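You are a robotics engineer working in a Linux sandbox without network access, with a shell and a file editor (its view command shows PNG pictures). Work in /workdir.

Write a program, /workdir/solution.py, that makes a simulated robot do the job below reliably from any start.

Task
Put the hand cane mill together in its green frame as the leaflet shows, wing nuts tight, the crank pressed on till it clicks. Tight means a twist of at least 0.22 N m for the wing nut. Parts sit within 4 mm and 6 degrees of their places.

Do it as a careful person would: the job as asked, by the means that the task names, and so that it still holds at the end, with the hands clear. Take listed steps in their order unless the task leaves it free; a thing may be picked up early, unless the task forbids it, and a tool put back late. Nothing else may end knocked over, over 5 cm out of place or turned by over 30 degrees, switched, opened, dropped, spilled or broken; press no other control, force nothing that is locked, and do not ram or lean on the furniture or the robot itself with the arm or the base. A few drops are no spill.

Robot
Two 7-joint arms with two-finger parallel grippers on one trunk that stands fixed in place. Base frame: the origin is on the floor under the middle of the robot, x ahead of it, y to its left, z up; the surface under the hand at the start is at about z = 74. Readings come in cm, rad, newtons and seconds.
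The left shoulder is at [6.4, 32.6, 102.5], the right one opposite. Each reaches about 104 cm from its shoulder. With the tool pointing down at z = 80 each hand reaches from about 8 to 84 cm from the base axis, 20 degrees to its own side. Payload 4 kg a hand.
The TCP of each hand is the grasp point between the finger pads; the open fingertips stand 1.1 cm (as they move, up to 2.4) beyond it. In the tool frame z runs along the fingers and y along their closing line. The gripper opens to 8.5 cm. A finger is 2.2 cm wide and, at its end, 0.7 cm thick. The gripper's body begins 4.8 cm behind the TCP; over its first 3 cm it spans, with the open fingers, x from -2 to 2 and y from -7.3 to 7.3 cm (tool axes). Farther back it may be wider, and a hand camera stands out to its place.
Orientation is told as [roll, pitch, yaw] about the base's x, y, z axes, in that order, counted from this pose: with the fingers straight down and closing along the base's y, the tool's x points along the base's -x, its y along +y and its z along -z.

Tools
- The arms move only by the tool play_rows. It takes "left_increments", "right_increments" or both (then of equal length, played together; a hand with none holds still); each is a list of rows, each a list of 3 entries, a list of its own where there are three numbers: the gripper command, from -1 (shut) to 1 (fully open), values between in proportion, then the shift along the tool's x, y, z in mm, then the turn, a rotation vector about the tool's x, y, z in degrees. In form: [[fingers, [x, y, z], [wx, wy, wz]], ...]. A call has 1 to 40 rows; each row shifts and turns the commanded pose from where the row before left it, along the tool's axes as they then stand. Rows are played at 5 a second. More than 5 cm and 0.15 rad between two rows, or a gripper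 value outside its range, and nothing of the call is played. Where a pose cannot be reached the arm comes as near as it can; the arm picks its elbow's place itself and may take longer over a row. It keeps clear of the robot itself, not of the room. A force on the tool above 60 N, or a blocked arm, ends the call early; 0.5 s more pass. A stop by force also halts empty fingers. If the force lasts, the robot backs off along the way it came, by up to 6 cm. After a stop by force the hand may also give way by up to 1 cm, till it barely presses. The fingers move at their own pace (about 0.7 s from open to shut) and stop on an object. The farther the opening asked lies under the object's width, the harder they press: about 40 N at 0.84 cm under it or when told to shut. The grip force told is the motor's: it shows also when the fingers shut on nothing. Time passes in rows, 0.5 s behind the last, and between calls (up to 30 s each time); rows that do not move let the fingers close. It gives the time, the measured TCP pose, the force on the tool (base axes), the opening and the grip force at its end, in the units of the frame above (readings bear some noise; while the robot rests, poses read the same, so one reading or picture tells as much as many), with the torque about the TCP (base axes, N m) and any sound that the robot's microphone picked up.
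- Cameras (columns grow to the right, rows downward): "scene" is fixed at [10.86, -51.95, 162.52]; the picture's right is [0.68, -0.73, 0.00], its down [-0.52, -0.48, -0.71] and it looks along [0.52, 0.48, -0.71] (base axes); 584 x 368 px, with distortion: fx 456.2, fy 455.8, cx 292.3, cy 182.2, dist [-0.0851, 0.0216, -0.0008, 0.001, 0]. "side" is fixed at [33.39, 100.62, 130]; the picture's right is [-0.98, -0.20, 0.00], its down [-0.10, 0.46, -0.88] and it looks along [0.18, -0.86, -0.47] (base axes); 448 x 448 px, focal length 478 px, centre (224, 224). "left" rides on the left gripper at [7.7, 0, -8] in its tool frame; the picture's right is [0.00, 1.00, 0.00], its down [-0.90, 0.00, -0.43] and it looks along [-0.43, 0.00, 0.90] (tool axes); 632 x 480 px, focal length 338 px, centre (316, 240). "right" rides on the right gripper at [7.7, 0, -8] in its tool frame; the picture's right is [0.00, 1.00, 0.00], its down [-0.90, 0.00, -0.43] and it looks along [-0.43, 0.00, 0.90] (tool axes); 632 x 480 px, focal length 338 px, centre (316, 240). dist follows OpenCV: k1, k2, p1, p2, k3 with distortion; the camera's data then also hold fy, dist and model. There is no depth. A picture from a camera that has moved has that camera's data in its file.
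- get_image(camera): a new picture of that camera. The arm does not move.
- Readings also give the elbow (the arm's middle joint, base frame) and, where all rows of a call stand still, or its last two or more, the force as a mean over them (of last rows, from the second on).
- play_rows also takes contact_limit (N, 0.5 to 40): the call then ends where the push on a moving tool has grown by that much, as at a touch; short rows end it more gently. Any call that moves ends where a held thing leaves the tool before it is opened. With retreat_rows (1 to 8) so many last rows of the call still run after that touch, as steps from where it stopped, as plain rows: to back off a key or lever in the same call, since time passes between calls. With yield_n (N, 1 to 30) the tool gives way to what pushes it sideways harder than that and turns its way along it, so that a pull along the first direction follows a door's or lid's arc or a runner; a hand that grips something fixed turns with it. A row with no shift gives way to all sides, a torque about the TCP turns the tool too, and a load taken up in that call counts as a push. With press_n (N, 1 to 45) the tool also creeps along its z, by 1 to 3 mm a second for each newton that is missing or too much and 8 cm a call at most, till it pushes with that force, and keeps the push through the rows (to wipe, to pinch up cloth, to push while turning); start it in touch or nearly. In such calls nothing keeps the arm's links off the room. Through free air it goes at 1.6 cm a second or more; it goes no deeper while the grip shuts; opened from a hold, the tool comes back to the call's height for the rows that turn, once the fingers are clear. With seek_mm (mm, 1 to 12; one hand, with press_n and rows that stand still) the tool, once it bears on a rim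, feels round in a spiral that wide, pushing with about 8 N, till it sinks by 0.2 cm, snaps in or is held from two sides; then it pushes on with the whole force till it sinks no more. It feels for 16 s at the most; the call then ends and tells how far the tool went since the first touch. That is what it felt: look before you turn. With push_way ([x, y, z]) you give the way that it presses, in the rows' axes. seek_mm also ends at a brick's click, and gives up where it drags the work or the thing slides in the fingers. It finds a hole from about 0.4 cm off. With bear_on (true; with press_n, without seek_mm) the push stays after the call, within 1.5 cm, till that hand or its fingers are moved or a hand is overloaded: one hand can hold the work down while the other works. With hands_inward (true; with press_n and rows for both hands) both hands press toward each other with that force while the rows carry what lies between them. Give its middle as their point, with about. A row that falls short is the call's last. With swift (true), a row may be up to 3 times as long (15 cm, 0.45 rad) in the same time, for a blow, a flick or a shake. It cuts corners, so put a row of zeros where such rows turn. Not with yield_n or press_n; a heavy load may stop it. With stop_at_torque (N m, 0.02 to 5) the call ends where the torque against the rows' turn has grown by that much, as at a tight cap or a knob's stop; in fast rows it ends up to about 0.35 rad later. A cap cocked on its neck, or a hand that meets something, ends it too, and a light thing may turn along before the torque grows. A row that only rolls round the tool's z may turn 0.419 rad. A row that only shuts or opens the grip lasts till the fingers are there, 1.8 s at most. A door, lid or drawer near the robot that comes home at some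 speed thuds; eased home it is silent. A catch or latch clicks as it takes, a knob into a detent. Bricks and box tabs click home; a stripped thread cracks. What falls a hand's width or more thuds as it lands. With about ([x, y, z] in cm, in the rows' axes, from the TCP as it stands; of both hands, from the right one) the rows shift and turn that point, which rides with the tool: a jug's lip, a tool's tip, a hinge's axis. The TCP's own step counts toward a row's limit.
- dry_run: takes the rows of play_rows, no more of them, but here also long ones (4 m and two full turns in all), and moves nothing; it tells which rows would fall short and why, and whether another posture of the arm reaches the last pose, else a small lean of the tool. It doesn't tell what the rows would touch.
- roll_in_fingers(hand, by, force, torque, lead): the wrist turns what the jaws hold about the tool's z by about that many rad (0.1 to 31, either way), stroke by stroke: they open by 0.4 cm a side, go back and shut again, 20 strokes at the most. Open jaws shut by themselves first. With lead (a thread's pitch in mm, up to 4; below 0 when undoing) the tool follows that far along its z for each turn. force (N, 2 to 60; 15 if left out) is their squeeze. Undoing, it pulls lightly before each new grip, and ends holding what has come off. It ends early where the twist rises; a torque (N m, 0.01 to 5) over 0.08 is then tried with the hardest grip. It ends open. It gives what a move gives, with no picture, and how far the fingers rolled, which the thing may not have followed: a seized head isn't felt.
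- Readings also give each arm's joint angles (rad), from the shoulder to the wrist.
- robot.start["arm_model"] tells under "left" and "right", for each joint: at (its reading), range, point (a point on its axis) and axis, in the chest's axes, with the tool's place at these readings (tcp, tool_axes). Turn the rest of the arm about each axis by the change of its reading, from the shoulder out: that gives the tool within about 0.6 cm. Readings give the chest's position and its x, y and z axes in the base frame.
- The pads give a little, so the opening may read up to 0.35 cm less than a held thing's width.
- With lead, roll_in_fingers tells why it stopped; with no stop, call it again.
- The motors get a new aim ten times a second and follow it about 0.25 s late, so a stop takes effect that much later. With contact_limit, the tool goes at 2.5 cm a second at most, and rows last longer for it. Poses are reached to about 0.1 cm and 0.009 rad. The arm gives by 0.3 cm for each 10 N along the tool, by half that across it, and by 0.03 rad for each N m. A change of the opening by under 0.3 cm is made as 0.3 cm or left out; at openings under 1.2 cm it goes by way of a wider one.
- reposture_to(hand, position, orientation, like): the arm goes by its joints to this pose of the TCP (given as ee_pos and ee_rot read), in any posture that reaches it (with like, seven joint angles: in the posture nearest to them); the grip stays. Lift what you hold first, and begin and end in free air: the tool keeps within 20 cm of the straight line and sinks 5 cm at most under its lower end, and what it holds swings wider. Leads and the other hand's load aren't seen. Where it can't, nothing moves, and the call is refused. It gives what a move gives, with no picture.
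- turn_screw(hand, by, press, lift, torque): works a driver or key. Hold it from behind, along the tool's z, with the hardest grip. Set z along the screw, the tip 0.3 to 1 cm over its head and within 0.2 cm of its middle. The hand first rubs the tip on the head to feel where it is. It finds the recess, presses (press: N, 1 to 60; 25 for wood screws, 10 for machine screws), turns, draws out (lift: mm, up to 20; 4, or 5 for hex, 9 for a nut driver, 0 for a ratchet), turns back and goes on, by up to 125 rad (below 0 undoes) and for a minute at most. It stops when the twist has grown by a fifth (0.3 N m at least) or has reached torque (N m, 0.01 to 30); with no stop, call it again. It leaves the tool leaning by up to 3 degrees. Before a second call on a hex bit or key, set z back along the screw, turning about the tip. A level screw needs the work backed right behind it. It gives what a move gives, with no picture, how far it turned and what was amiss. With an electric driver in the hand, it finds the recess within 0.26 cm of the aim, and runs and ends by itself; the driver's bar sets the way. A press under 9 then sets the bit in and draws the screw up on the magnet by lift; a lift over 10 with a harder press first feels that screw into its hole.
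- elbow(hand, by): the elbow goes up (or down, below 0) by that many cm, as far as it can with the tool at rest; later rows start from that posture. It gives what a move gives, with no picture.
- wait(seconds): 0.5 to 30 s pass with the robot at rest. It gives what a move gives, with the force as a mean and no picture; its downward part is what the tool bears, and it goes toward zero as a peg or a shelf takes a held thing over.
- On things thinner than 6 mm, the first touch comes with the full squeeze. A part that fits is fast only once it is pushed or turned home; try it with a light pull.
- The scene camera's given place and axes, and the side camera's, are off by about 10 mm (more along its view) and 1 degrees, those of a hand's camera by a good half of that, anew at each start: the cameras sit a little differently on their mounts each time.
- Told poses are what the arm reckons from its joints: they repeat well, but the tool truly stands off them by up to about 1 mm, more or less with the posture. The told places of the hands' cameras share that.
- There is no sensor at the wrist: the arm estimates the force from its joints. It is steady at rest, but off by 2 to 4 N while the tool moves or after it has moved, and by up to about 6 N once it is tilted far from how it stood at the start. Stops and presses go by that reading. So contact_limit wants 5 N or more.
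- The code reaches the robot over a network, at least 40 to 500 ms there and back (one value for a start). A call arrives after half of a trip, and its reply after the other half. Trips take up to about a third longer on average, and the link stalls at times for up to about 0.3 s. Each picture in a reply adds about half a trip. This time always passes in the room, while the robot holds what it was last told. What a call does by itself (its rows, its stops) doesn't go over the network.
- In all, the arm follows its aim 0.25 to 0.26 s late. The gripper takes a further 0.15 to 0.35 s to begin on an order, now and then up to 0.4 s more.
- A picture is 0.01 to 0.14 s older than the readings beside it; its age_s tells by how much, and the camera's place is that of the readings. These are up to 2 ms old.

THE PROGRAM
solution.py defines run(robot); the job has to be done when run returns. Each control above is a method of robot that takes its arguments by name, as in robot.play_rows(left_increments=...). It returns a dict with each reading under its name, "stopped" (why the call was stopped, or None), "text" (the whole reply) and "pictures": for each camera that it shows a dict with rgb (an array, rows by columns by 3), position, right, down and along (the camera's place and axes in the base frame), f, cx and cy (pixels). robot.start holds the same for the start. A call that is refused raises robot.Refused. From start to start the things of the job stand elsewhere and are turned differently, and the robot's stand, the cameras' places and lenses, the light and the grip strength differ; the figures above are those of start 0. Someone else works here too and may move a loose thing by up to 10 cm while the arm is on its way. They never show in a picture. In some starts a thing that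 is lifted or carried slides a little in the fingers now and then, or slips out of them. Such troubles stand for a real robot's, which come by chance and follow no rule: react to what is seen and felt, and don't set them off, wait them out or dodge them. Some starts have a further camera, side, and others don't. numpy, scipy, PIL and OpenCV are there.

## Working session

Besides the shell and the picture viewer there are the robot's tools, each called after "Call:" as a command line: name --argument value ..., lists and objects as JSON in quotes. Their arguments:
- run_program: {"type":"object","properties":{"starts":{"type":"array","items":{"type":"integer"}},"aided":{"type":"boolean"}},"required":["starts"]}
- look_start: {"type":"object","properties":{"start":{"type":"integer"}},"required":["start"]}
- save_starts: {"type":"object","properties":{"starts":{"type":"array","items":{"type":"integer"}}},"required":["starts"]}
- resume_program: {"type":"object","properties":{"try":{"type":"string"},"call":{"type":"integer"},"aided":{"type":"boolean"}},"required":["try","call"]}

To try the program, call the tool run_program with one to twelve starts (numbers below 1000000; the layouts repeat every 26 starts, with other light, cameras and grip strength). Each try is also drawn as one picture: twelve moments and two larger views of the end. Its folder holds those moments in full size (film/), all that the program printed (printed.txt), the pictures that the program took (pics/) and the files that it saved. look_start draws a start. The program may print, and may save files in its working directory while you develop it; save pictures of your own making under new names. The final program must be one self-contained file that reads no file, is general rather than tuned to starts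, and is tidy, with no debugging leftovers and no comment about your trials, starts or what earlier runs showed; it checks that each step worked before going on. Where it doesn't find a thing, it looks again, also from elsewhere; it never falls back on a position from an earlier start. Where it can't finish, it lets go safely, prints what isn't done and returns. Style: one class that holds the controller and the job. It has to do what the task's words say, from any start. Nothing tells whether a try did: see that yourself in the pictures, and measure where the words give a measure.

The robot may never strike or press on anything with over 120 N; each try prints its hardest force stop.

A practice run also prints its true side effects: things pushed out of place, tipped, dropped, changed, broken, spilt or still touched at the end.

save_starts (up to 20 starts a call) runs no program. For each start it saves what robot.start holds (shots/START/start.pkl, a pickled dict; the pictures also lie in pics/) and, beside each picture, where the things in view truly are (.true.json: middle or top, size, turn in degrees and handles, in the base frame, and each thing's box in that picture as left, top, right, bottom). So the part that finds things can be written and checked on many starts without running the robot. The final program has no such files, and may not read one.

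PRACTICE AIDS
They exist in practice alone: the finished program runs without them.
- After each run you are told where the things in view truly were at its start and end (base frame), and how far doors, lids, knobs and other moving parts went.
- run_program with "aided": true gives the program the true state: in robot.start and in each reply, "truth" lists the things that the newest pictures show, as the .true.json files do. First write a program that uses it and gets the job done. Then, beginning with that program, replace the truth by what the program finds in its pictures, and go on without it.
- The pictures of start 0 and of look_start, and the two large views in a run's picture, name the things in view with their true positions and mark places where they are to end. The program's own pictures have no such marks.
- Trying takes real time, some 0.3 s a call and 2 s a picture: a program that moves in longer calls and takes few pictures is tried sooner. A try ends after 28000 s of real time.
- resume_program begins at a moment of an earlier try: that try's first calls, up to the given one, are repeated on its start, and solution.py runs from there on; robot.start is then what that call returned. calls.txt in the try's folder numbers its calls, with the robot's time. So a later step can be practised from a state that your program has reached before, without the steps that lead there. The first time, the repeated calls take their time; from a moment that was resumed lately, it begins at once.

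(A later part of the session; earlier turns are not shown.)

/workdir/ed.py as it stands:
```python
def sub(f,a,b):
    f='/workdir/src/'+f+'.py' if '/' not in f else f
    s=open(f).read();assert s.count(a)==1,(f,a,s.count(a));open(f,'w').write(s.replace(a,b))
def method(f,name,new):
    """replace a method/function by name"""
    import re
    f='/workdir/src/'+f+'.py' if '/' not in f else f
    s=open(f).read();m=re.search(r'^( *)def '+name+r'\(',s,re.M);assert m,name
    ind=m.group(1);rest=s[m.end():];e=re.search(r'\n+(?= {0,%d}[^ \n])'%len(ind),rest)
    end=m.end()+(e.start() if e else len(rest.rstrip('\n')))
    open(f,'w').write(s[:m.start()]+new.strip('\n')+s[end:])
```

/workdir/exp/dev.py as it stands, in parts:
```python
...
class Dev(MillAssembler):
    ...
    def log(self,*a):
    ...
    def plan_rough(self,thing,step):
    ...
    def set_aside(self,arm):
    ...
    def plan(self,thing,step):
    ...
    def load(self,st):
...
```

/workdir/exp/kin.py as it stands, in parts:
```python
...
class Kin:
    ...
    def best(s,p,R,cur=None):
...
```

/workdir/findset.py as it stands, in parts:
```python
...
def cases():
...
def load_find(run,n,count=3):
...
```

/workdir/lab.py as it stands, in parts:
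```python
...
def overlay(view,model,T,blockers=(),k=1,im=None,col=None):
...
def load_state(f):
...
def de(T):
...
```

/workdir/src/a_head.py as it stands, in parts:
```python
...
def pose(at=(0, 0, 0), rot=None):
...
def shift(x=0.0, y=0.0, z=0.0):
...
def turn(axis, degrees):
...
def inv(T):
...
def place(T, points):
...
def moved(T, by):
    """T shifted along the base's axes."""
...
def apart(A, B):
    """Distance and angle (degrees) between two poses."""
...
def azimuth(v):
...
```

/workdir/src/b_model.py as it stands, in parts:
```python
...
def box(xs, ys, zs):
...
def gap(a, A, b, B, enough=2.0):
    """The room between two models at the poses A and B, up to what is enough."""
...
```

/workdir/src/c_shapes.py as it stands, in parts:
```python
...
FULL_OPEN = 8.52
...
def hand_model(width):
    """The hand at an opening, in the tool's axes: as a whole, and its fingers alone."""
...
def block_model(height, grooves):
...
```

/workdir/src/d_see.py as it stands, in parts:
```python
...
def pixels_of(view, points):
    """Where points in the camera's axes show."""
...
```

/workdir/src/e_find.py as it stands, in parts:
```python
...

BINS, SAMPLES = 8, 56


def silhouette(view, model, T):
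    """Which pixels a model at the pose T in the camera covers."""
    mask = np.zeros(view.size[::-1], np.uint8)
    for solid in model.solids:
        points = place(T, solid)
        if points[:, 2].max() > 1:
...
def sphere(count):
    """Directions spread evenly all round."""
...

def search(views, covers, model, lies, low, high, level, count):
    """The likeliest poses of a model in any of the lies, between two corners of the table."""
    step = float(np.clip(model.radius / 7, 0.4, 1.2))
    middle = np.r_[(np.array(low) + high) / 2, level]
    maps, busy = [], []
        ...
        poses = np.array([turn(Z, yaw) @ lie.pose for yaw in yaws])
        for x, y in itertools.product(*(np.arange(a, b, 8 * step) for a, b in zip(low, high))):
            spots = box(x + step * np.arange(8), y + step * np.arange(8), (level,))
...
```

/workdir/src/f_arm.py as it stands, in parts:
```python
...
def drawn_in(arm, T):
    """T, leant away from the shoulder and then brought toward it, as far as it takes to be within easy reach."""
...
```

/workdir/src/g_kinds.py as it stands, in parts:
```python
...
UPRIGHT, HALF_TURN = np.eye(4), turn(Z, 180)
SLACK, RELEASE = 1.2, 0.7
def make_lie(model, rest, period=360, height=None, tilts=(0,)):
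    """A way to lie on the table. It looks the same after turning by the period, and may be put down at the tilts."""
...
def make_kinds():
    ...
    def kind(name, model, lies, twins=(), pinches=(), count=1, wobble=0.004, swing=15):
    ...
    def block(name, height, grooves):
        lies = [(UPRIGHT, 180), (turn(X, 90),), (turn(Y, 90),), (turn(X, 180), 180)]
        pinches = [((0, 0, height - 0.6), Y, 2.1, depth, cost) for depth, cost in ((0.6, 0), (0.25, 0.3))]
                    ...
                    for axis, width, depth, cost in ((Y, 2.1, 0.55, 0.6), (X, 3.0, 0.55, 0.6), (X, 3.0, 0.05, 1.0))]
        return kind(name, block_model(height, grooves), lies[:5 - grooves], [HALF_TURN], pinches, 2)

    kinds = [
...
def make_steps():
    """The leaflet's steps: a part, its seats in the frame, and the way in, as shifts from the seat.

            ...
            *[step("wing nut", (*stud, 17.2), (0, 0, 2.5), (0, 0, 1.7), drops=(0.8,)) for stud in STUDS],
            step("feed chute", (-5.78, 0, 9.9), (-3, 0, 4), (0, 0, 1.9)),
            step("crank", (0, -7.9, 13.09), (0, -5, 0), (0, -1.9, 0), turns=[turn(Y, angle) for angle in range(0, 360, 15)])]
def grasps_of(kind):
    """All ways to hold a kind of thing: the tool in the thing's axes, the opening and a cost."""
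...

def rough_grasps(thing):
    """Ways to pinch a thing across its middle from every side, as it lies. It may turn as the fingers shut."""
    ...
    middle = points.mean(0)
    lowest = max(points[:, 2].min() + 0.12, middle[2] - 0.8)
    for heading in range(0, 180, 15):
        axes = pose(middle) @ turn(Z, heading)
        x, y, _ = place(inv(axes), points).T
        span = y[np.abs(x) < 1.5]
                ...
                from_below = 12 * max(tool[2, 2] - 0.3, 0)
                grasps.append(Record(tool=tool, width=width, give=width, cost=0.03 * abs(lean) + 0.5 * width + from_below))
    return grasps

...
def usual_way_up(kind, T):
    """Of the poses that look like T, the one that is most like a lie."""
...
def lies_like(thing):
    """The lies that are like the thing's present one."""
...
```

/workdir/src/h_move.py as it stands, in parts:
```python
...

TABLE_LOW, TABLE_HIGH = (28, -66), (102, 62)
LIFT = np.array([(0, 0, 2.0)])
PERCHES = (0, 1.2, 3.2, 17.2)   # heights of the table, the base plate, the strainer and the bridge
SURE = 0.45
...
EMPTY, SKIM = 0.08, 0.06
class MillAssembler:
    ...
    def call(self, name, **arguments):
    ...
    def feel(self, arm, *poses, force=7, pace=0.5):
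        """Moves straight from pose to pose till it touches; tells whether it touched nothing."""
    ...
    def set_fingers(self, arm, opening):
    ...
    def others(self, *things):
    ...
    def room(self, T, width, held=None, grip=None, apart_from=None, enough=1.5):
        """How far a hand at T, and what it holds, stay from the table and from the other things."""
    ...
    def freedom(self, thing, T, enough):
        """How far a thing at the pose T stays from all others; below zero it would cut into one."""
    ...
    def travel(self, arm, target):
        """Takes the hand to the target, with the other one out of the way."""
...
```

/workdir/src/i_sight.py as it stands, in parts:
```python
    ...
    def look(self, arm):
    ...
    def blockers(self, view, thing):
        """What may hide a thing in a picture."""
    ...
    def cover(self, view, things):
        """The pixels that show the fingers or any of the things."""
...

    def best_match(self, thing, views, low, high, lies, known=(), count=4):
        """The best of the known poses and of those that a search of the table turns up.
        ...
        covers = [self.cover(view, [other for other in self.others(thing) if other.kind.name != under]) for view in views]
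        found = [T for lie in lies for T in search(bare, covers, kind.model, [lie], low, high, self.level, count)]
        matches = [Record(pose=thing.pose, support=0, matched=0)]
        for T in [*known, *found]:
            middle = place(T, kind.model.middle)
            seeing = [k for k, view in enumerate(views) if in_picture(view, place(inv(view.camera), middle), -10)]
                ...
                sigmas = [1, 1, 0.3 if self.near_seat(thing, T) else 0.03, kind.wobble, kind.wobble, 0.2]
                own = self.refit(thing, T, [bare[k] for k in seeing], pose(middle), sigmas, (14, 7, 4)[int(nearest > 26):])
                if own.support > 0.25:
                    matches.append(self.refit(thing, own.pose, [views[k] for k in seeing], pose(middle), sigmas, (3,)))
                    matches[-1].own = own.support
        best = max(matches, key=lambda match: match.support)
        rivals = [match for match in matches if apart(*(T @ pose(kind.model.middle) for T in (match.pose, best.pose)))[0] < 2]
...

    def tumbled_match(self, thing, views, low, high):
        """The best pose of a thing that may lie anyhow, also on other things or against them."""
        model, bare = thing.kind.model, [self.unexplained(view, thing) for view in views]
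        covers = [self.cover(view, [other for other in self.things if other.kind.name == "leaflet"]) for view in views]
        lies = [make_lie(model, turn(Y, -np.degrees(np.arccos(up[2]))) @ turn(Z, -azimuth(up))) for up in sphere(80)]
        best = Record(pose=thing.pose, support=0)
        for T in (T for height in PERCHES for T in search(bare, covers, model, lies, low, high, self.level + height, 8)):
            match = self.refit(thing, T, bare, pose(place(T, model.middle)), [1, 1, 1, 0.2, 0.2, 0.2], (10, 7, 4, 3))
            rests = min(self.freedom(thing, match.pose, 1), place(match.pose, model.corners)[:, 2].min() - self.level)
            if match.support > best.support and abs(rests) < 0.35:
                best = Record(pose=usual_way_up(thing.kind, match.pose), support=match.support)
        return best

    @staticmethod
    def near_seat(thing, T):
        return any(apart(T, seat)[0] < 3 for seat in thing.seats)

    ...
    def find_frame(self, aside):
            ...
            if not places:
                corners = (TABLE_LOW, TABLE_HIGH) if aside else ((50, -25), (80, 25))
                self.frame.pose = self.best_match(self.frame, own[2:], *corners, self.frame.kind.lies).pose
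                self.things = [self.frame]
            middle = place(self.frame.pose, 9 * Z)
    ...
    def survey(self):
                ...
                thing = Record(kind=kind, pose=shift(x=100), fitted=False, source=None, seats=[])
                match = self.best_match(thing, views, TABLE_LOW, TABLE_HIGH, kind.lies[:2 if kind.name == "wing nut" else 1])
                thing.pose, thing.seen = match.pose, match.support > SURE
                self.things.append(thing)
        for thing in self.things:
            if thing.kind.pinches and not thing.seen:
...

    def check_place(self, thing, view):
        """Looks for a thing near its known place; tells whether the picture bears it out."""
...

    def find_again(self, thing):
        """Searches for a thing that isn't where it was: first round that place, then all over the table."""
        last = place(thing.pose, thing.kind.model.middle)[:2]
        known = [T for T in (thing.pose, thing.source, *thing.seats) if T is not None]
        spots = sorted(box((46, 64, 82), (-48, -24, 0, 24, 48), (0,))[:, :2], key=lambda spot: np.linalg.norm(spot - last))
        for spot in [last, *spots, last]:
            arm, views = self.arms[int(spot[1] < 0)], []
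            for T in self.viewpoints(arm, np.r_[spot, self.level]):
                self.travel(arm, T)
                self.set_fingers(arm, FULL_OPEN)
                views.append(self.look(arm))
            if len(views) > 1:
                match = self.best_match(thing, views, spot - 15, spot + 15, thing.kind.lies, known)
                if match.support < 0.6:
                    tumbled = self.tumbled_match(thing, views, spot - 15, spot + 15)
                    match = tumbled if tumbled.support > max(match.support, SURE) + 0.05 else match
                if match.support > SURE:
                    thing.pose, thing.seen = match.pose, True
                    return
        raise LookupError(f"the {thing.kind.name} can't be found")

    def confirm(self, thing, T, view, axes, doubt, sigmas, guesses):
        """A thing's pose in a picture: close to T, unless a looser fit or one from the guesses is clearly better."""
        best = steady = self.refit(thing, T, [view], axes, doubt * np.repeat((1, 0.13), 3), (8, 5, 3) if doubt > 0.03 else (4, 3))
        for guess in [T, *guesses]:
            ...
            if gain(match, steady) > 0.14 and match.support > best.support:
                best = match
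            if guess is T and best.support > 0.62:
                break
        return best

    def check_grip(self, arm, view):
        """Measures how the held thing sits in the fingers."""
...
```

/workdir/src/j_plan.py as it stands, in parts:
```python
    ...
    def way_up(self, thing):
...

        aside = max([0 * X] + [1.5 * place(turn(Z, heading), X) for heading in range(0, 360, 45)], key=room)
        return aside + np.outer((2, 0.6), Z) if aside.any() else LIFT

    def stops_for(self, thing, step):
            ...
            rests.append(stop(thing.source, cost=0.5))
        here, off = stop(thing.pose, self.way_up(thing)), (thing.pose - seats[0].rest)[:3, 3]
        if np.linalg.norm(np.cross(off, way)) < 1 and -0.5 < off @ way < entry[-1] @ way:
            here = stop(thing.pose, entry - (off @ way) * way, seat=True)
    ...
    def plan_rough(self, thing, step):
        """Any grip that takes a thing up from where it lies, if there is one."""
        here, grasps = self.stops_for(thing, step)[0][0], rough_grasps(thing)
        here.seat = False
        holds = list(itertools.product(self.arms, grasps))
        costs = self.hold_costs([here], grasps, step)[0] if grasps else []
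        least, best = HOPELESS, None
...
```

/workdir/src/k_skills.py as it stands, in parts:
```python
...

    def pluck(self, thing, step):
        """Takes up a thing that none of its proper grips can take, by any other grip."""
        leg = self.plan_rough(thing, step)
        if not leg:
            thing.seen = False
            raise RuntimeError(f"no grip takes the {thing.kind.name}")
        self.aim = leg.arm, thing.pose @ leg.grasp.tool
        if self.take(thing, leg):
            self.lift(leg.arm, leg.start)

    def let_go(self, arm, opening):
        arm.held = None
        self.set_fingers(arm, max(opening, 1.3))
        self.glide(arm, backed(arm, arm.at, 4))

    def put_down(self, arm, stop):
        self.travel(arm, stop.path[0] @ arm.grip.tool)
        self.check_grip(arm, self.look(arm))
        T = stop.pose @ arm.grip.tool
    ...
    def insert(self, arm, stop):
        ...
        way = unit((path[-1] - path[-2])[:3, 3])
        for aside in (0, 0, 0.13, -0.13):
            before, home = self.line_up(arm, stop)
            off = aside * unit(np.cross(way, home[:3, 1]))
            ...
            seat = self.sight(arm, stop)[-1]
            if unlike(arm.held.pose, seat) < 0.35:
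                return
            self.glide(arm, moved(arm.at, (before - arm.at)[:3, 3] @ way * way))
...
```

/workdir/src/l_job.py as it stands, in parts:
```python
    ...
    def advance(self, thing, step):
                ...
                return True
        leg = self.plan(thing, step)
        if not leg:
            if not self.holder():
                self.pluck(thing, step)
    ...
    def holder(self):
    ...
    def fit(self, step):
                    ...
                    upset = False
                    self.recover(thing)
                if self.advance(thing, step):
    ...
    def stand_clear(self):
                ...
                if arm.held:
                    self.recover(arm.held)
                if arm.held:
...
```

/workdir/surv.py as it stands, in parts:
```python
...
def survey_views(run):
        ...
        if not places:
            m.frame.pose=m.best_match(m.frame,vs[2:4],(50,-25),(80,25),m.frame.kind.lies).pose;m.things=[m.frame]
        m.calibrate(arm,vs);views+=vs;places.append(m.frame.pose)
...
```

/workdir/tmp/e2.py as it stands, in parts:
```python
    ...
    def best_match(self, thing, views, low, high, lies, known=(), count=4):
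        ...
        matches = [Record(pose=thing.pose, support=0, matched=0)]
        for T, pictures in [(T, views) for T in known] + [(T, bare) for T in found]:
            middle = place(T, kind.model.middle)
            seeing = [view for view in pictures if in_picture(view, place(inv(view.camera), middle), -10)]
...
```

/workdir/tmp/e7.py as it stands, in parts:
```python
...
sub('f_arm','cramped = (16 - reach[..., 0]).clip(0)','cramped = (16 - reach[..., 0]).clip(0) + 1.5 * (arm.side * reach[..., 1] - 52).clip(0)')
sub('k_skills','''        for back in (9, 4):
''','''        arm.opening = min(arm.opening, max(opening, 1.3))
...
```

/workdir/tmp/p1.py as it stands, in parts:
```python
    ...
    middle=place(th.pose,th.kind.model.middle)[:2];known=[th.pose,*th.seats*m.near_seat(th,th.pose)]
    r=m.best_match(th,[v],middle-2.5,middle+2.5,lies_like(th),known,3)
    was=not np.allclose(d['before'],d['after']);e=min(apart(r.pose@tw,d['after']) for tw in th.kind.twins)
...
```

View /workdir/tmp/a.png

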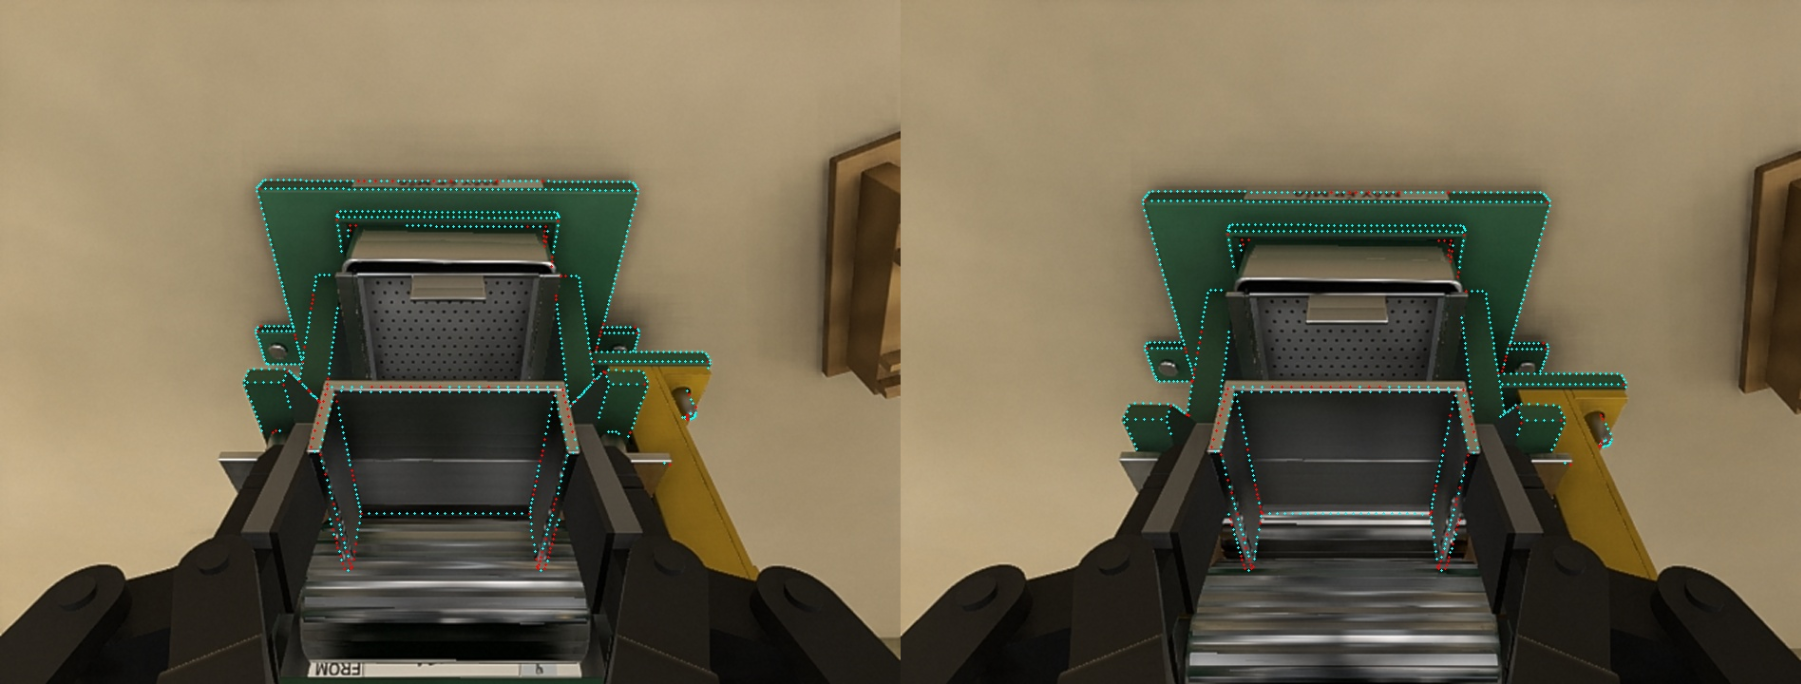

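```bash
cd /workdir; cat > tmp/e.py <<'E'
from ed import *
sub('i_sight','''        for T in [*known, *found]:
''','''        for T, pictures in [(T, views) for T in known] + [(T, bare) for T in found]:
''')
sub('i_sight','''                own = self.refit(thing, T, [bare[k] for k in seeing], pose(middle), sigmas, (14, 7, 4)[int(nearest > 26):])
                if own.support > 0.25:
                    matches.append(self.refit(thing, own.pose, [views[k] for k in seeing], pose(middle), sigmas, (3,)))
                    matches[-1].own = own.support
''','''                near = self.refit(thing, T, [pictures[k] for k in seeing], pose(middle), sigmas, (14, 7, 4)[int(nearest > 26):])
                match, own = (self.refit(thing, near.pose, [source[k] for k in seeing], pose(middle), sigmas, (3,))
                              for source in (views, bare))
                matches += [match] * int(own.support > 0.25)
''')
sub('i_sight','''        best = Record(pose=thing.pose, support=0)
        for T in (T for height''','''        best = Record(pose=thing.pose, support=0.35)
        for T in (T for height''')
sub('i_sight','''                best = Record(pose=usual_way_up(thing.kind, match.pose), support=match.support)
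        return best
''','''                best = match
        if best.support == 0.35:
            return Record(pose=thing.pose, support=0)
        T = usual_way_up(thing.kind, best.pose)
        return self.refit(thing, T, views, pose(place(T, model.middle)), [0.1] * 3 + [0.02] * 3, (3,))
''')
method('i_sight','check_place','''    def match_near(self, thing, views):
        """The best pose of a thing near its known place."""
        middle = place(thing.pose, thing.kind.model.middle)[:2]
        known = [thing.pose, *thing.seats * self.near_seat(thing, thing.pose)]
        return self.best_match(thing, views, middle - 2.5, middle + 2.5, lies_like(thing), known, 3)

    def tell_apart(self, pair, views):
        """Exchanges two things that look alike if the pictures bear that out better."""
        outcomes, poses = [], [thing.pose for thing in pair]
        for order in (poses, poses[::-1]):
            pair[0].pose, pair[1].pose = order
            outcomes.append([self.match_near(thing, views) for thing in pair])
        for thing, match in zip(pair, max(outcomes, key=lambda matches: sum(match.support for match in matches))):
            thing.pose, thing.seen = match.pose, match.support > SURE

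    def check_place(self, thing, view):
        """Looks for a thing near its known place; tells whether the picture bears it out."""
        match = self.match_near(thing, [view])
        if match.support > SURE:
            thing.pose = min((match.pose @ twin for twin in thing.kind.twins), key=lambda T: apart(T, thing.pose)[1])
        return match.support > SURE
''')
sub('i_sight','''                match = self.best_match(thing, views, TABLE_LOW, TABLE_HIGH, kind.lies[:2 if kind.name == "wing nut" else 1])
                thing.pose, thing.seen = match.pose, match.support > SURE
                self.things.append(thing)
''','''                lies = kind.lies[:2 if kind.name == "wing nut" else 1]
                match = self.best_match(thing, views, TABLE_LOW, TABLE_HIGH, lies, count=8)
                thing.pose, thing.seen = match.pose, match.support > SURE
                self.things.append(thing)
        for a, b in itertools.combinations(self.things, 2):
            if a.kind is not b.kind and a.kind.name.split()[-1] == b.kind.name.split()[-1]:
                self.tell_apart((a, b), views)
''')
sub('i_sight','''box((46, 64, 82), (-48, -24, 0, 24, 48), (0,))''','''box((38, 61, 84), (-50, -25, 0, 25, 50), (0,))''')
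sub('g_kinds','''        return kind(name, block_model(height, grooves), lies[:5 - grooves], [HALF_TURN], pinches, 2)
''','''        flips = [shift(z=height) @ turn(axis, 180) for axis in (X, Y)] * (grooves - 1)
        return kind(name, block_model(height, grooves), lies[:5 - grooves], [HALF_TURN, *flips], pinches, 2)
''')
sub('g_kinds','''(turn(X, 90),), (turn(Y, 90),), (turn(X, 180), 180)]''','''(turn(X, 90), 360 // grooves), (turn(Y, 90), 360 // grooves), (turn(X, 180), 180)]''')
sub('g_kinds','(-5.78, 0, 9.9)','(-5.73, 0, 9.9)')
sub('j_plan','''        here, off = stop(thing.pose, self.way_up(thing)), (thing.pose - seats[0].rest)[:3, 3]
''','''        here, off = stop(thing.pose, self.way_up(thing)), (usual_way_up(kind, thing.pose) - seats[0].rest)[:3, 3]
''')
sub('j_plan','''        aside = max([0 * X] + [1.5 * place(turn(Z, heading), X) for heading in range(0, 360, 45)], key=room)
''','''        if room(0 * X) > self.freedom(thing, thing.pose, 0.7) - 0.1:
            return LIFT
        aside = max([0 * X] + [1.5 * place(turn(Z, heading), X) for heading in range(0, 360, 45)], key=room)
''')
sub('k_skills','''        for aside in (0, 0, 0.13, -0.13):
''','''        for aside, tolerance in ((0, 0.35), (0, 0.45), (0.13, 0.45), (-0.13, 0.45)):
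''')
sub('k_skills','''seat) < 0.35:
                return''','''seat) < tolerance:
                return''')
E
python -c "exec(open('tmp/e.py').read())"
cat > tmp/s3.py <<'E'
from surv import *
import sys
runs=[r for r in sorted(glob.glob('runs/0[23]*_start*')) if len(glob.glob(r+'/pics/0[0-5]*.png'))>=18 and int(r[5:8])>=20 and 'CAL' in open(r+'/log.txt').read()]
seen=set();sel=[]
for r in runs[::-1]:
    s=r.split('start')[1]
    if s not in seen: seen.add(s);sel.append(r)
for r in sel[int(sys.argv[1])::2]:
    m,views,tr=survey_views(r);m.find_frame=lambda a:views;m.find_again=lambda t:None
    t=time.process_time();m.survey();bad=[];sup=[]
    for th in m.things[2:]:
        w=th.kind.name.split();c=place(th.pose,th.kind.model.middle);d=[np.linalg.norm((c-x['centre'])[:2]) for x in tr if all(k in x['name'] for k in w)]
        if not th.seen or d and min(d)>1.5: bad.append((th.kind.name,th.seen,c.round(0),round(min(d),1)))
    print(r,'cpu%.0f'%(time.process_time()-t),bad,flush=True)
E
export OMP_NUM_THREADS=1; time (python -c "exec(open('tmp/s3.py').read())" 0 & python -c "exec(open('tmp/s3.py').read())" 1; wait)
```

```text
runs/034_start49 cpu81 []
runs/034_start42 cpu82 []
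runs/034_start33 cpu85 []
runs/034_start36 cpu88 []
runs/034_start28 cpu86 []
runs/034_start31 cpu87 []
runs/033_start5 cpu90 []
runs/033_start8 cpu90 []
runs/031_start2 cpu80 []
runs/033_start23 cpu85 []
runs/031_start11 cpu79 []
runs/031_start16 cpu83 []
Still running in the background as job /tmp/bash_jobs.1000/b1138496fdb1 (pid 9300).
```

```bash
cd /workdir; cat > tmp/e.py <<'E'
from ed import *
method('i_sight','tumbled_match','''    def tumbled_match(self, thing, views, low, high):
        """The best pose of a thing that may lie anyhow, also on other things or against them."""
        def rests(T):
            return abs(min(self.freedom(thing, T, 1), place(T, model.corners)[:, 2].min() - self.level)) < 0.35

        model, bare = thing.kind.model, [self.unexplained(view, thing) for view in views]
        covers = [self.cover(view, [other for other in self.things if other.kind.name == "leaflet"]) for view in views]
        lies = [make_lie(model, turn(Y, -np.degrees(np.arccos(up[2]))) @ turn(Z, -azimuth(up))) for up in sphere(80)]
        matches = [self.refit(thing, T, bare, pose(place(T, model.middle)), [1, 1, 1, 0.2, 0.2, 0.2], (10, 7, 4, 3))
                   for height in PERCHES for T in search(bare, covers, model, lies, low, high, self.level + height, 8)]
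        matches = [match for match in matches if match.support > 0.35 and rests(match.pose)]
        if not matches:
            return Record(pose=thing.pose, support=0)
        T = usual_way_up(thing.kind, max(matches, key=lambda match: match.support).pose)
        return self.refit(thing, T, views, pose(place(T, model.middle)), [0.1] * 3 + [0.02] * 3, (3,))
''')
sub('g_kinds','''    for heading in range(0, 180, 15):
        axes = pose(middle) @ turn(Z, heading)
''','''    for heading, aside in itertools.product(range(0, 180, 15), (0, 0.7, -0.7)):
        axes = pose(middle) @ turn(Z, heading) @ shift(x=aside)
''')
sub('g_kinds','''                grasps.append(Record(tool=tool, width=width, give=width, cost=0.03 * abs(lean) + 0.5 * width + from_below))
''','''                cost = 0.03 * abs(lean) + 0.5 * width + 3 * abs(aside) + from_below
                grasps.append(Record(tool=tool, width=width, give=width, cost=cost))
''')
sub('j_plan','''        here, grasps = self.stops_for(thing, step)[0][0], rough_grasps(thing)
''','''        here, grasps = self.stops_for(thing, step)[0][0], grasps_of(thing.kind) + rough_grasps(thing)
''')
sub('j_plan','''self.hold_costs([here], grasps, step)[0] if grasps else []''','''self.hold_costs([here], grasps, step)[0]''')
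method('k_skills','pluck','''    def pluck(self, thing, step):
        """Takes up a thing that none of its proper grips can take, by any other grip, or else a part that is in its way."""
        def room(other):
            return gap(thing.kind.model, thing.pose, other.kind.model, other.pose, 5)

        neighbours = [other for other in self.others(thing) if other.kind.pinches and not other.fitted and room(other) < 5]
        for part in [thing, *sorted(neighbours, key=room)]:
            if not part.seen:
                self.find_again(part)
            leg = self.plan_rough(part, step)
            if leg:
                self.aim = leg.arm, part.pose @ leg.grasp.tool
                if self.take(part, leg):
                    self.lift(leg.arm, leg.start)
                return
        thing.seen = False
        raise RuntimeError(f"no grip takes the {thing.kind.name}")
''')
sub('l_job','''        leg = self.plan(thing, step)
        if not leg:
''','''        leg = self.plan(thing, step) if not self.holder() or self.holder().held is thing else None
        if not leg:
''')
method('l_job','recover','''    def recover(self):
        """Gets the hands out of the frame after something went wrong, and finds out whether one still holds a part."""
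        self.call("wait", seconds=1)
        for arm in self.arms:
            way_out, arm.way_out = arm.way_out, []
            if arm.held and arm.width < EMPTY:
                lost, arm.held = arm.held, None
                lost.pose = shift(*place(lost.pose, lost.kind.model.middle)[:2], self.level) @ lost.kind.lies[0].pose
                lost.seen, way_out = False, way_out or [drawn_in(arm, moved(arm.at, 5 * Z))]
            if way_out:
                self.feel(arm, *way_out, force=20)
        if self.holder():
            try:
                self.check_grip(self.holder(), self.look(self.holder()))
            except RuntimeError:
                self.set_aside(self.holder())
''')
sub('l_job','self.recover(thing)','self.recover()')
sub('l_job','self.recover(arm.held)','self.recover()')
E
python -c "exec(open('tmp/e.py').read())"; cat /tmp/bash_jobs.1000/b1138496fdb1/stdout | tail -6
cat > tmp/s2.py <<'E'
from lab import *
for f in ('runs/034_start36/s0406.pkl','runs/034_start33/s0603.pkl','runs/034_start33/s0616.pkl'):
    m=load_state(f);m.setbacks=[];step=make_steps()[m.k]
    for th in m.things:
        if th.kind.name=='wing nut' and not th.fitted and th.pose[0,3]>75:
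            t=time.time();leg=m.plan_rough(th,step);print(th.pose[:3,3],leg and (leg.arm.name,leg.grasp.width,leg.grasp.cost,de(th.pose@leg.grasp.tool)),time.time()-t)
E
python -c "exec(open('tmp/s2.py').read())"
```

```text
runs/033_start5 cpu90 []
runs/033_start8 cpu90 []
runs/031_start2 cpu80 []
runs/033_start23 cpu85 []
runs/031_start11 cpu79 []
runs/031_start16 cpu83 []
[ 77.644 -31.355  74.607] None 9.56668210029602
[ 86.356 -22.425  74.778] None 1.5999906063079834
[ 86.41  -22.388  74.76 ] None 0.4719572067260742
```

```bash
cd /workdir; cat /tmp/bash_jobs.1000/b1138496fdb1/stdout | tail -n +13; cat > tmp/s2.py <<'E'
from lab import *
import collections
for f in ('runs/034_start36/s0406.pkl','runs/034_start33/s0616.pkl'):
    m=load_state(f);m.setbacks=[];step=make_steps()[m.k]
    for th in m.things:
        if th.kind.name=='wing nut' and not th.fitted and th.pose[0,3]>75:
            here=m.stops_for(th,step)[0][0];gs=rough_grasps(th);holds=list(itertools.product(m.arms,gs));c=m.hold_costs([here],gs,step)[0]
            print(len(gs),np.isfinite(c).sum(),'low',place(th.pose,th.kind.model.corners)[:,2].min()-m.level,[p[:3,3] for p in here.path])
            print(collections.Counter((round(np.degrees(np.arccos(-(th.pose@g.tool)[2,2])))) for g in gs))
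            for k in np.argsort(c)[:8]:
                a,g=holds[k];T=th.pose@g.tool
                print('%.1f'%c[k],de(T),g.width,m.crowding(th,here,a,g),'tab %.2f'%(place(T,hand_model(round(g.width,1)).whole.corners)[:,2].min()-m.level),[(o.kind.name,round(gap(hand_model(round(g.width+SLACK,1)).whole,T,o.kind.model,o.pose),2)) for o in m.others(th) if gap(hand_model(round(g.width+SLACK,1)).whole,T,o.kind.model,o.pose)<.5])
E
python -c "exec(open('tmp/s2.py').read())"
```

```text
runs/026_start3 cpu87 []
792 0 low -0.26339553966487017 [array([ 77.644, -31.355,  76.607]), array([ 77.644, -31.355,  74.607])]
Counter({50: 144, 40: 144, 30: 144, 20: 144, 10: 144, 0: 72})
inf lean50@-0 cam180 2.7 inf tab -0.18 [('crank', -0.5)]
inf lean50@-0 cam0 2.7 inf tab -0.14 [('crank', -0.5)]
inf lean40@-0 cam180 2.7 inf tab -0.14 [('crank', -0.12)]
inf lean40@-0 cam0 2.7 inf tab -0.14 [('crank', -0.12)]
inf lean30@-0 cam180 2.7 inf tab -0.14 [('crank', 0.19)]
inf lean30@-0 cam0 2.7 inf tab -0.14 [('crank', 0.19)]
inf lean20@-0 cam180 2.7 inf tab -0.14 [('crank', 0.42)]
inf lean20@-0 cam0 2.7 inf tab -0.14 [('crank', 0.42)]
792 0 low -0.0635758252429639 [array([ 86.41 , -22.388,  76.76 ]), array([ 86.41 , -22.388,  74.76 ])]<string>:9: RuntimeWarning: invalid value encountered in arccos
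Traceback (most recent call last):
  File "<string>", line 1, in <module>
    exec(open('tmp/s2.py').read())
    ~~~~^^^^^^^^^^^^^^^^^^^^^^^^^^
  File "<string>", line 9, in <module>
  File "<string>", line 9, in <genexpr>
ValueError: cannot convert float NaN to integer
```

```bash
cd /workdir; cat > tmp/e.py <<'E'
from ed import *
sub('i_sight','''        def rests(T):
            return abs(min(self.freedom(thing, T, 1), place(T, model.corners)[:, 2].min() - self.level)) < 0.35
''','''        def height_of(T):
            return place(T, model.corners)[:, 2].min() - self.level
''')
sub('i_sight','''        matches = [match for match in matches if match.support > 0.35 and rests(match.pose)]
''','''        matches = [match for match in matches
                   if match.support > 0.35 and abs(min(self.freedom(thing, match.pose, 1), height_of(match.pose))) < 0.35]
''')
sub('i_sight','''        return self.refit(thing, T, views, pose(place(T, model.middle)), [0.1] * 3 + [0.02] * 3, (3,))
''','''        T = moved(T, -height_of(T) * Z) if height_of(T) < 0.25 else T
        return self.refit(thing, T, views, pose(place(T, model.middle)), [0.2, 0.2, 0.01] + [0.02] * 3, (4, 3))
''')
sub('g_kinds','def rough_grasps(thing):','def rough_grasps(thing, level):')
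sub('g_kinds','lowest = max(points[:, 2].min() + 0.12, middle[2] - 0.8)','lowest = max(level + 0.12, points[:, 2].min() + 0.12, middle[2] - 0.8)')
sub('j_plan','rough_grasps(thing)','rough_grasps(thing, self.level)')
E
python -c "exec(open('tmp/e.py').read())"; cat /tmp/bash_jobs.1000/b1138496fdb1/stdout | tail -n +13
cat > tmp/s2.py <<'E'
from lab import *
for f in ('runs/034_start36/s0406.pkl','runs/034_start33/s0603.pkl','runs/034_start33/s0616.pkl'):
    m=load_state(f);m.setbacks=[];step=make_steps()[m.k]
    for th in m.things:
        if th.kind.name=='wing nut' and not th.fitted and th.pose[0,3]>75:
            t=time.time();leg=m.plan_rough(th,step);print(th.pose[:3,3],leg and (leg.arm.name,leg.grasp.width,leg.grasp.cost,de(th.pose@leg.grasp.tool)),time.time()-t)
E
python -c "exec(open('tmp/s2.py').read())"
cat > tmp/f2.py <<'E'
from findset import *
import sys
C=cases();F=[c for c in C if not c[5]]
sel=[c for c in F if c[0].endswith('034_start28')][:6]+[c for c in F if c[0].endswith('034_start36')][:1]+[c for c in F if c[0].endswith('031_start16')][:36:9]+[c for c in F if c[0].endswith('031_start5') and c[2]=='wing nut'][:2]+[c for c in F if c[0].endswith('031_start2') and c[2]=='crank'][:3]+[c for c in C if c[5] and c[0][5:8] in('034','031')][::3]
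for c in sel[int(sys.argv[1])::2]:
    m,views,th,d=load_find(c[0],c[1],c[3]);v=views[0].camera;spot=(v[:3,3]+v[:3,2]*(m.level-v[2,3])/v[2,2])[:2]
    t=time.process_time();a=m.best_match(th,views,spot-15,spot+15,th.kind.lies,th.seats);b=m.tumbled_match(th,views,spot-15,spot+15) if a.support<.6 else a
    print(c[0][5:],c[1],c[2],c[5],'was %.2f'%c[4],place(d['before'],th.kind.model.middle).round(0),'| %.2f'%a.support,place(a.pose,th.kind.model.middle).round(1) if a.support else '','| %.2f'%b.support,place(b.pose,th.kind.model.middle).round(1) if b.support and b is not a else '','cpu%.0f'%(time.process_time()-t),flush=True)
E
export OMP_NUM_THREADS=1; python -c "exec(open('tmp/f2.py').read())" 0 & python -c "exec(open('tmp/f2.py').read())" 1; wait
```

```text
runs/026_start3 cpu87 []
runs/026_start7 cpu81 []
[ 77.644 -31.355  74.607] ('right', 2.7, 1.6500000000000001, 'lean10@-0 cam0') 2.4493186473846436
[ 86.356 -22.425  74.778] ('right', 2.6, 2.8, 'lean50@60 cam60') 0.4828770160675049
[ 86.41  -22.388  74.76 ] ('right', 2.9, np.float64(3.400781103598315), 'lean30@45 cam45') 0.4082355499267578
034_start28 186 tall block False was 0.24 [ 61. -14.  75.] | 0.00  | 0.00  cpu36
034_start28 177 tall block False was 0.19 [64.  1. 85.] | 0.00  | 0.54 [ 21.4 -29.5  76. ] cpu39
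034_start28 198 tall block False was 0.39 [64.  2. 85.] | 0.65 [ 64.6 -10.8  84.8] | 0.65  cpu2
034_start28 209 tall block False was 0.33 [ 71. -38.  76.] | 0.00  | 0.00  cpu41
034_start28 220 tall block False was 0.44 [64.  1. 85.] | 0.00  | 0.00  cpu54
034_start36 405 wing nut False was 0.50 [ 78. -32.  75.] | 0.52 [ 77.9 -32.3  74.6] | 0.49 [ 77.9 -32.4  74.7] cpu15
031_start16 508 wing nut False was 0.36 [ 83. -11.  75.] | 0.00  | 0.00  cpu8
031_start16 569 wing nut False was 0.24 [49. 12. 75.] | 0.00  | 0.00  cpu14
031_start5 338 wing nut False was 0.67 [52. -0. 75.] | 0.66 [52.1 -0.4 74.6] | 0.66  cpu1
034_start28 232 tall block False was 0.40 [62. -6. 78.] | 0.00  | 0.00  cpu56
031_start16 481 wing nut False was 0.34 [ 62. -15.  93.] | 0.00  | 0.63 [ 58.2 -17.   75.9] cpu10
031_start2 653 crank False was 0.33 [ 81. -20.  75.] | 0.00  | 0.84 [ 63.8 -15.1  80.3] cpu13
031_start11 81 pulp strainer True was 0.50 [100.  46.  75.] | 0.76 [99.5 46.  75.3] | 0.76  cpu1
034_start28 71 juice pan True was 0.80 [72. 13. 76.] | 0.80 [72.2 13.4 75.6] | 0.80  cpu2
034_start33 152 short roller True was 0.70 [64. 39. 78.] | 0.70 [63.8 38.7 77.6] | 0.70  cpu1
031_start16 540 wing nut False was 0.34 [ 85. -38.  75.] | 0.00  | 0.00  cpu8
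031_start5 335 wing nut False was 0.62 [52. -0. 75.] | 0.63 [52.2 -0.4 74.7] | 0.63  cpu0
031_start2 650 crank False was 0.34 [ 62. -16.  75.] | 0.43 [ 64.1 -15.7  75.2] | 0.78 [ 63.8 -15.1  80.3] cpu8
031_start2 656 crank False was 0.30 [ 61. -14.  75.] | 0.30 [ 55.  -15.4  75.2] | 0.82 [ 63.8 -15.1  80.3] cpu5
031_start23 310 short block True was 0.71 [ 60. -19.  76.] | 0.71 [ 59.9 -18.9  75.5] | 0.71  cpu1
034_start31 530 wing nut True was 0.63 [ 38. -29.  75.] | 0.63 [ 38.2 -29.3  74.6] | 0.63  cpu1
034_start33 399 gear guard True was 0.84 [ 78. -34.  77.] | 0.85 [ 78.  -33.8  76.9] | 0.85  cpu2
034_start42 71 juice pan True was 0.78 [73.  6. 76.] | 0.79 [72.9  5.7 75.6] | 0.79  cpu2
034_start36 54 long roller True was 0.54 [57. 34. 78.] | 0.57 [57.  34.  77.6] | 0.58 [57.  34.  77.7] cpu25
034_start42 407 wing nut True was 0.67 [ 47. -27.  75.] | 0.67 [ 47.  -26.5  74.7] | 0.67  cpu1
034_start49 306 short block True was 0.80 [60. -8. 75.] | 0.80 [59.9 -7.7 75.4] | 0.80  cpu2
034_start49 95 pulp strainer True was 0.78 [76. 48. 75.] | 0.57 [75.2 47.1 75.3] | 0.76 [75.9 47.6 75.4] cpu16
034_start49 737 feed chute True was 0.86 [ 79. -30.  75.] | 0.86 [ 79.3 -30.5  75. ] | 0.86  cpu1
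```

```bash
cd /workdir; cat > tmp/f3.py <<'E'
from findset import *
ims=[]
m,views,th,d=load_find('runs/034_start28',198,3);spot=np.array((46,0.))
a=m.best_match(th,views,spot-1,spot+1,th.kind.lies,th.seats);print(a.support,a.pose)
for v in views:
    C=inv(v.camera)@a.pose;im=overlay(v,th.kind.model,C,m.blockers(v,th),2);u,w=(pixels_of(v,place(C,th.kind.model.middle))*2).astype(int)
    im=cv2.copyMakeBorder(im,600,600,600,600,0);print(u,w);ims.append(im[w+400:w+800,u+400:u+800] if w>-400 else im[:400,:400])
bare=[m.unexplained(v,th) for v in views];print(m.refit(th,a.pose,bare,a.pose,[.001]*6,(3,)).support,a.lengths.sum(1))
m,views,th,d=load_find('runs/034_start28',177,3)
ims+=[cv2.resize(v.rgb,(526,400)) for v in views]
montage(ims,3,'tmp/a.png')
E
python -c "exec(open('tmp/f3.py').read())"
```

```text
0.6478815277315472 [[  0.999   0.035   0.002  64.557]
 [  0.035  -0.999   0.001 -10.764]
 [  0.002  -0.001  -1.     87.136]
 [  0.      0.      0.      1.   ]]
504 -263
30 389
1208 228
0.19671706395447394 [157.344 182.859]
```

View /workdir/tmp/a.png

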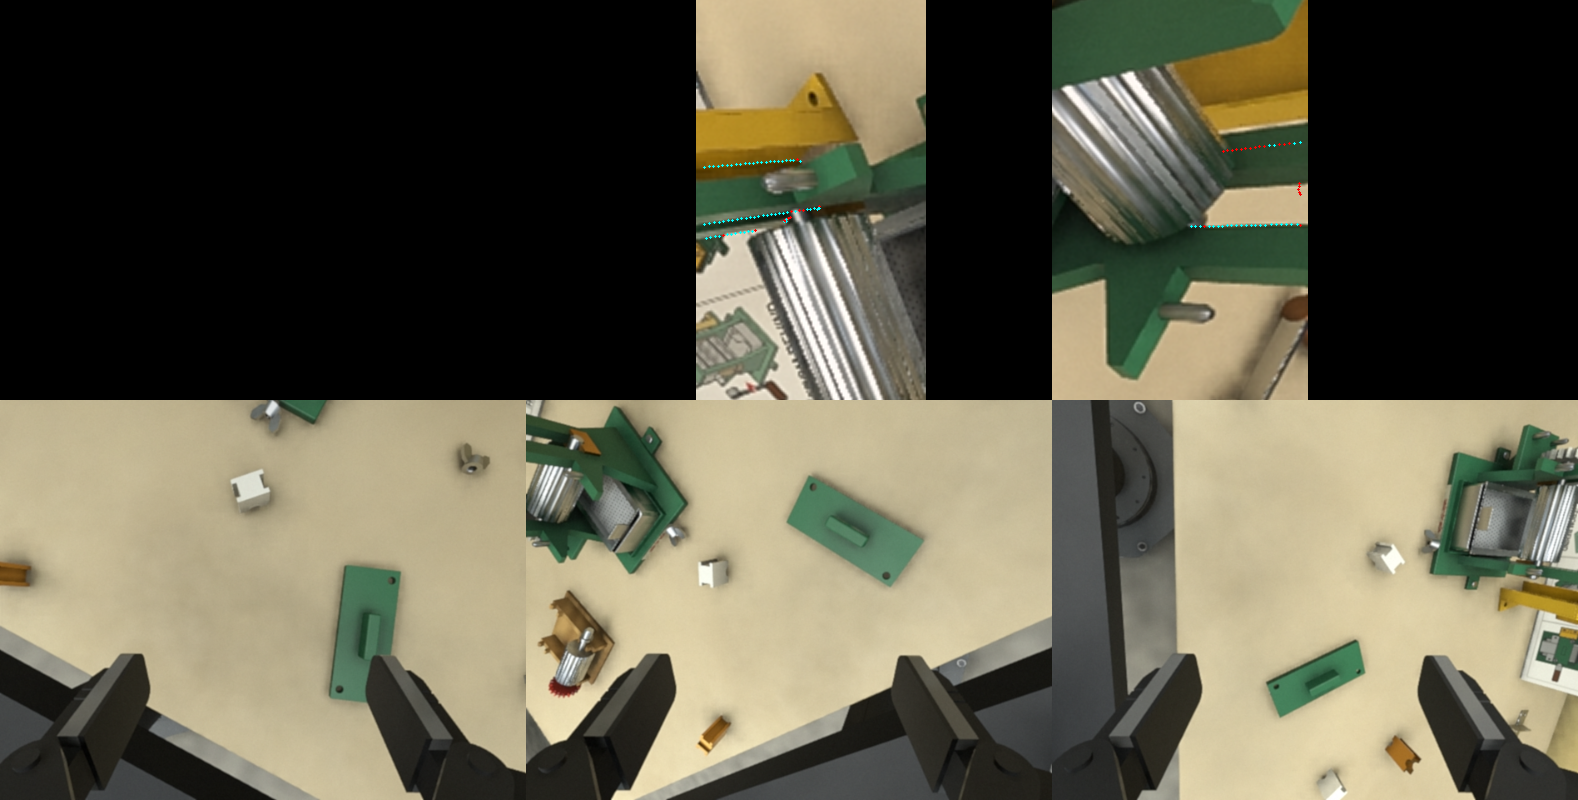

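```bash
cd /workdir; cat > tmp/e.py <<'E'
from ed import *
method('i_sight','find_again','''    def find_again(self, thing):
        """Searches for a thing that isn't where it was: first round that place, then all over the table."""
        middle = thing.kind.model.middle
        known = [T for T in (thing.pose, thing.source, *thing.seats) if T is not None]
        last = place(thing.pose, middle)
        seat = [place(T, middle) for T in thing.seats[:1] if np.linalg.norm((place(T, middle) - last)[:2]) < 10]
        grid = sorted(box((38, 61, 84), (-50, -25, 0, 25, 50), (self.level,)), key=lambda spot: np.linalg.norm(spot - last))
        for spot in [last, *seat, *grid, last]:
            arm, views = self.arms[int(spot[1] < 0)], []
            for T in self.viewpoints(arm, spot):
                self.travel(arm, T)
                self.set_fingers(arm, FULL_OPEN)
                views.append(self.look(arm))
            if len(views) > 1:
                near = [T for T in known if np.linalg.norm(place(T, middle) - spot) < 8]
                match = self.best_match(thing, views, square(spot, 26), thing.kind.lies, near, 6)
                if match.support < 0.6:
                    tumbled = self.tumbled_match(thing, views, square(spot, 15))
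                    match = tumbled if tumbled.support > max(match.support, SURE) + 0.05 else match
                if match.support > SURE:
                    thing.pose, thing.seen = match.pose, True
                    return
        raise LookupError(f"the {thing.kind.name} can't be found")
''')
sub('i_sight','def best_match(self, thing, views, low, high, lies,','def best_match(self, thing, views, area, lies,')
sub('i_sight','[lie], low, high, self.level, count)','[lie], area, self.level, count)')
sub('i_sight','def tumbled_match(self, thing, views, low, high)','def tumbled_match(self, thing, views, area)')
sub('i_sight','model, lies, low, high, self.level + height','model, lies, area, self.level + height')
sub('i_sight','''                corners = (TABLE_LOW, TABLE_HIGH) if aside else ((50, -25), (80, 25))
                self.frame.pose = self.best_match(self.frame, own[2:], *corners, self.frame.kind.lies).pose
''','''                area = TABLE if aside else square((65, 0), 22)
                self.frame.pose = self.best_match(self.frame, own[2:], area, self.frame.kind.lies).pose
''')
sub('i_sight','views, TABLE_LOW, TABLE_HIGH, lies','views, TABLE, lies')
sub('i_sight','''        middle = place(thing.pose, thing.kind.model.middle)[:2]
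        known = [thing.pose, *thing.seats * self.near_seat(thing, thing.pose)]
        return self.best_match(thing, views, middle - 2.5, middle + 2.5, lies_like(thing), known, 3)
''','''        known = [thing.pose, *thing.seats * self.near_seat(thing, thing.pose)]
        return self.best_match(thing, views, square(place(thing.pose, thing.kind.model.middle), 2.5), lies_like(thing), known, 3)
''')
sub('i_sight','''                near = self.refit(thing, T, [pictures[k] for k in seeing], pose(middle), sigmas, (14, 7, 4)[int(nearest > 26):])
''','''                reaches = (7, 4) if nearest > max(26, 7 * kind.model.radius) else (14, 7, 4)
                near = self.refit(thing, T, [pictures[k] for k in seeing], pose(middle), sigmas, reaches)
''')
sub('i_sight','''                matches += [match] * int(own.support > 0.25)
''','''                if own.support > 0.25 and own.matched > 1.5 * views[0].focal * kind.model.radius / nearest:
                    matches.append(match);match.own=own.matched/(views[0].focal * kind.model.radius / nearest)
''')
sub('h_move','TABLE_LOW, TABLE_HIGH = (28, -66), (102, 62)\n','')
sub('e_find','BINS, SAMPLES = 8, 56\n','''BINS, SAMPLES = 8, 56
TABLE = np.array([(25, -70), (102, 70)])


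def square(spot, reach):
    """The corners of the part of the table that lies round a spot."""
    return np.clip(np.add(spot[:2], [[-reach], [reach]]), *TABLE)
''')
sub('e_find','def search(views, covers, model, lies, low, high, level, count):','def search(views, covers, model, lies, area, level, count):')
sub('e_find','np.r_[(np.array(low) + high) / 2, level]','np.r_[area.mean(0), level]')
sub('e_find','for a, b in zip(low, high))','for a, b in area.T)')
sub('/workdir/surv.py','(50,-25),(80,25),','square((65,0),22),')
E
python -c "exec(open('tmp/e.py').read())"; grep -n "low, high\|TABLE_" src/*.py fake.py stress.py exp/dev.py | cut -c1-140
sed -i 's/spot-15,spot+15,th.kind.lies,th.seats/square(spot,26),th.kind.lies,[],6/; s/spot-15,spot+15/square(spot,15)/' tmp/f2.py; sed -i 's/middle-2.5,middle+2.5/square(middle,2.5)/' tmp/p1.py
export OMP_NUM_THREADS=1; python -c "exec(open('tmp/p1.py').read())" 0 & python -c "exec(open('tmp/p1.py').read())" 1; wait
cat > tmp/p2.py <<'E'
import pickle,numpy as np
O=sum((pickle.load(open('tmp/p1_%d.pkl'%k,'rb')) for k in (0,1)),[]);print(len(O))
for n in sorted({o[1] for o in O}):
    A=np.array([o[3:] for o in O if o[1]==n and o[2]]);print(n,len(A),'sup',np.percentile(A[:,0],[0,5,50]).round(2),'own',np.percentile(A[:,1],[0,5,50]).round(2),'d',np.percentile(A[:,2],[50,95,100]).round(2))
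for o in O:
    if o[2]!=(o[3]>.45) or o[2] and (.15<o[5] and abs(o[5]-4.68)>.1): print(o[0][5:],o[1],o[2],np.round(o[3:],2))
E
python tmp/p2.py
```

```text
468
crank 17 sup [0.   0.63 0.83] own [0.   4.65 6.2 ] d [0.01 0.83 4.12]
feed chute 18 sup [0.74 0.75 0.86] own [6.65 6.96 8.46] d [0.01 0.03 0.03]
gear guard 36 sup [0.78 0.79 0.85] own [5.26 5.78 7.6 ] d [0.01 0.05 0.11]
juice pan 30 sup [0.71 0.73 0.77] own [ 9.99 10.4  11.71] d [0.01 0.11 0.15]
long roller 24 sup [0.59 0.63 0.75] own [2.83 3.39 4.62] d [0.01 0.02 0.02]
pulp strainer 35 sup [0.69 0.76 0.86] own [ 8.15 10.23 13.07] d [0.01 0.03 0.07]
short block 54 sup [0.62 0.68 0.75] own [5.05 5.66 7.53] d [0.   0.02 0.06]
short roller 28 sup [0.61 0.65 0.74] own [3.26 3.42 4.42] d [0.01 0.06 0.07]
tall block 68 sup [0.69 0.72 0.79] own [6.79 7.53 8.95] d [0.01 0.08 0.12]
top bridge 26 sup [0.78 0.8  0.86] own [3.8  4.33 5.82] d [0.01 0.05 0.06]
wing nut 108 sup [0.51 0.56 0.65] own [3.84 5.39 6.93] d [0.   0.03 0.07]
034_start49/v0100_place.pkl pulp strainer False [0.51 5.88 3.13 0.67]
031_start2/v1562_place.pkl crank True [0.   0.   4.12 0.57]
```

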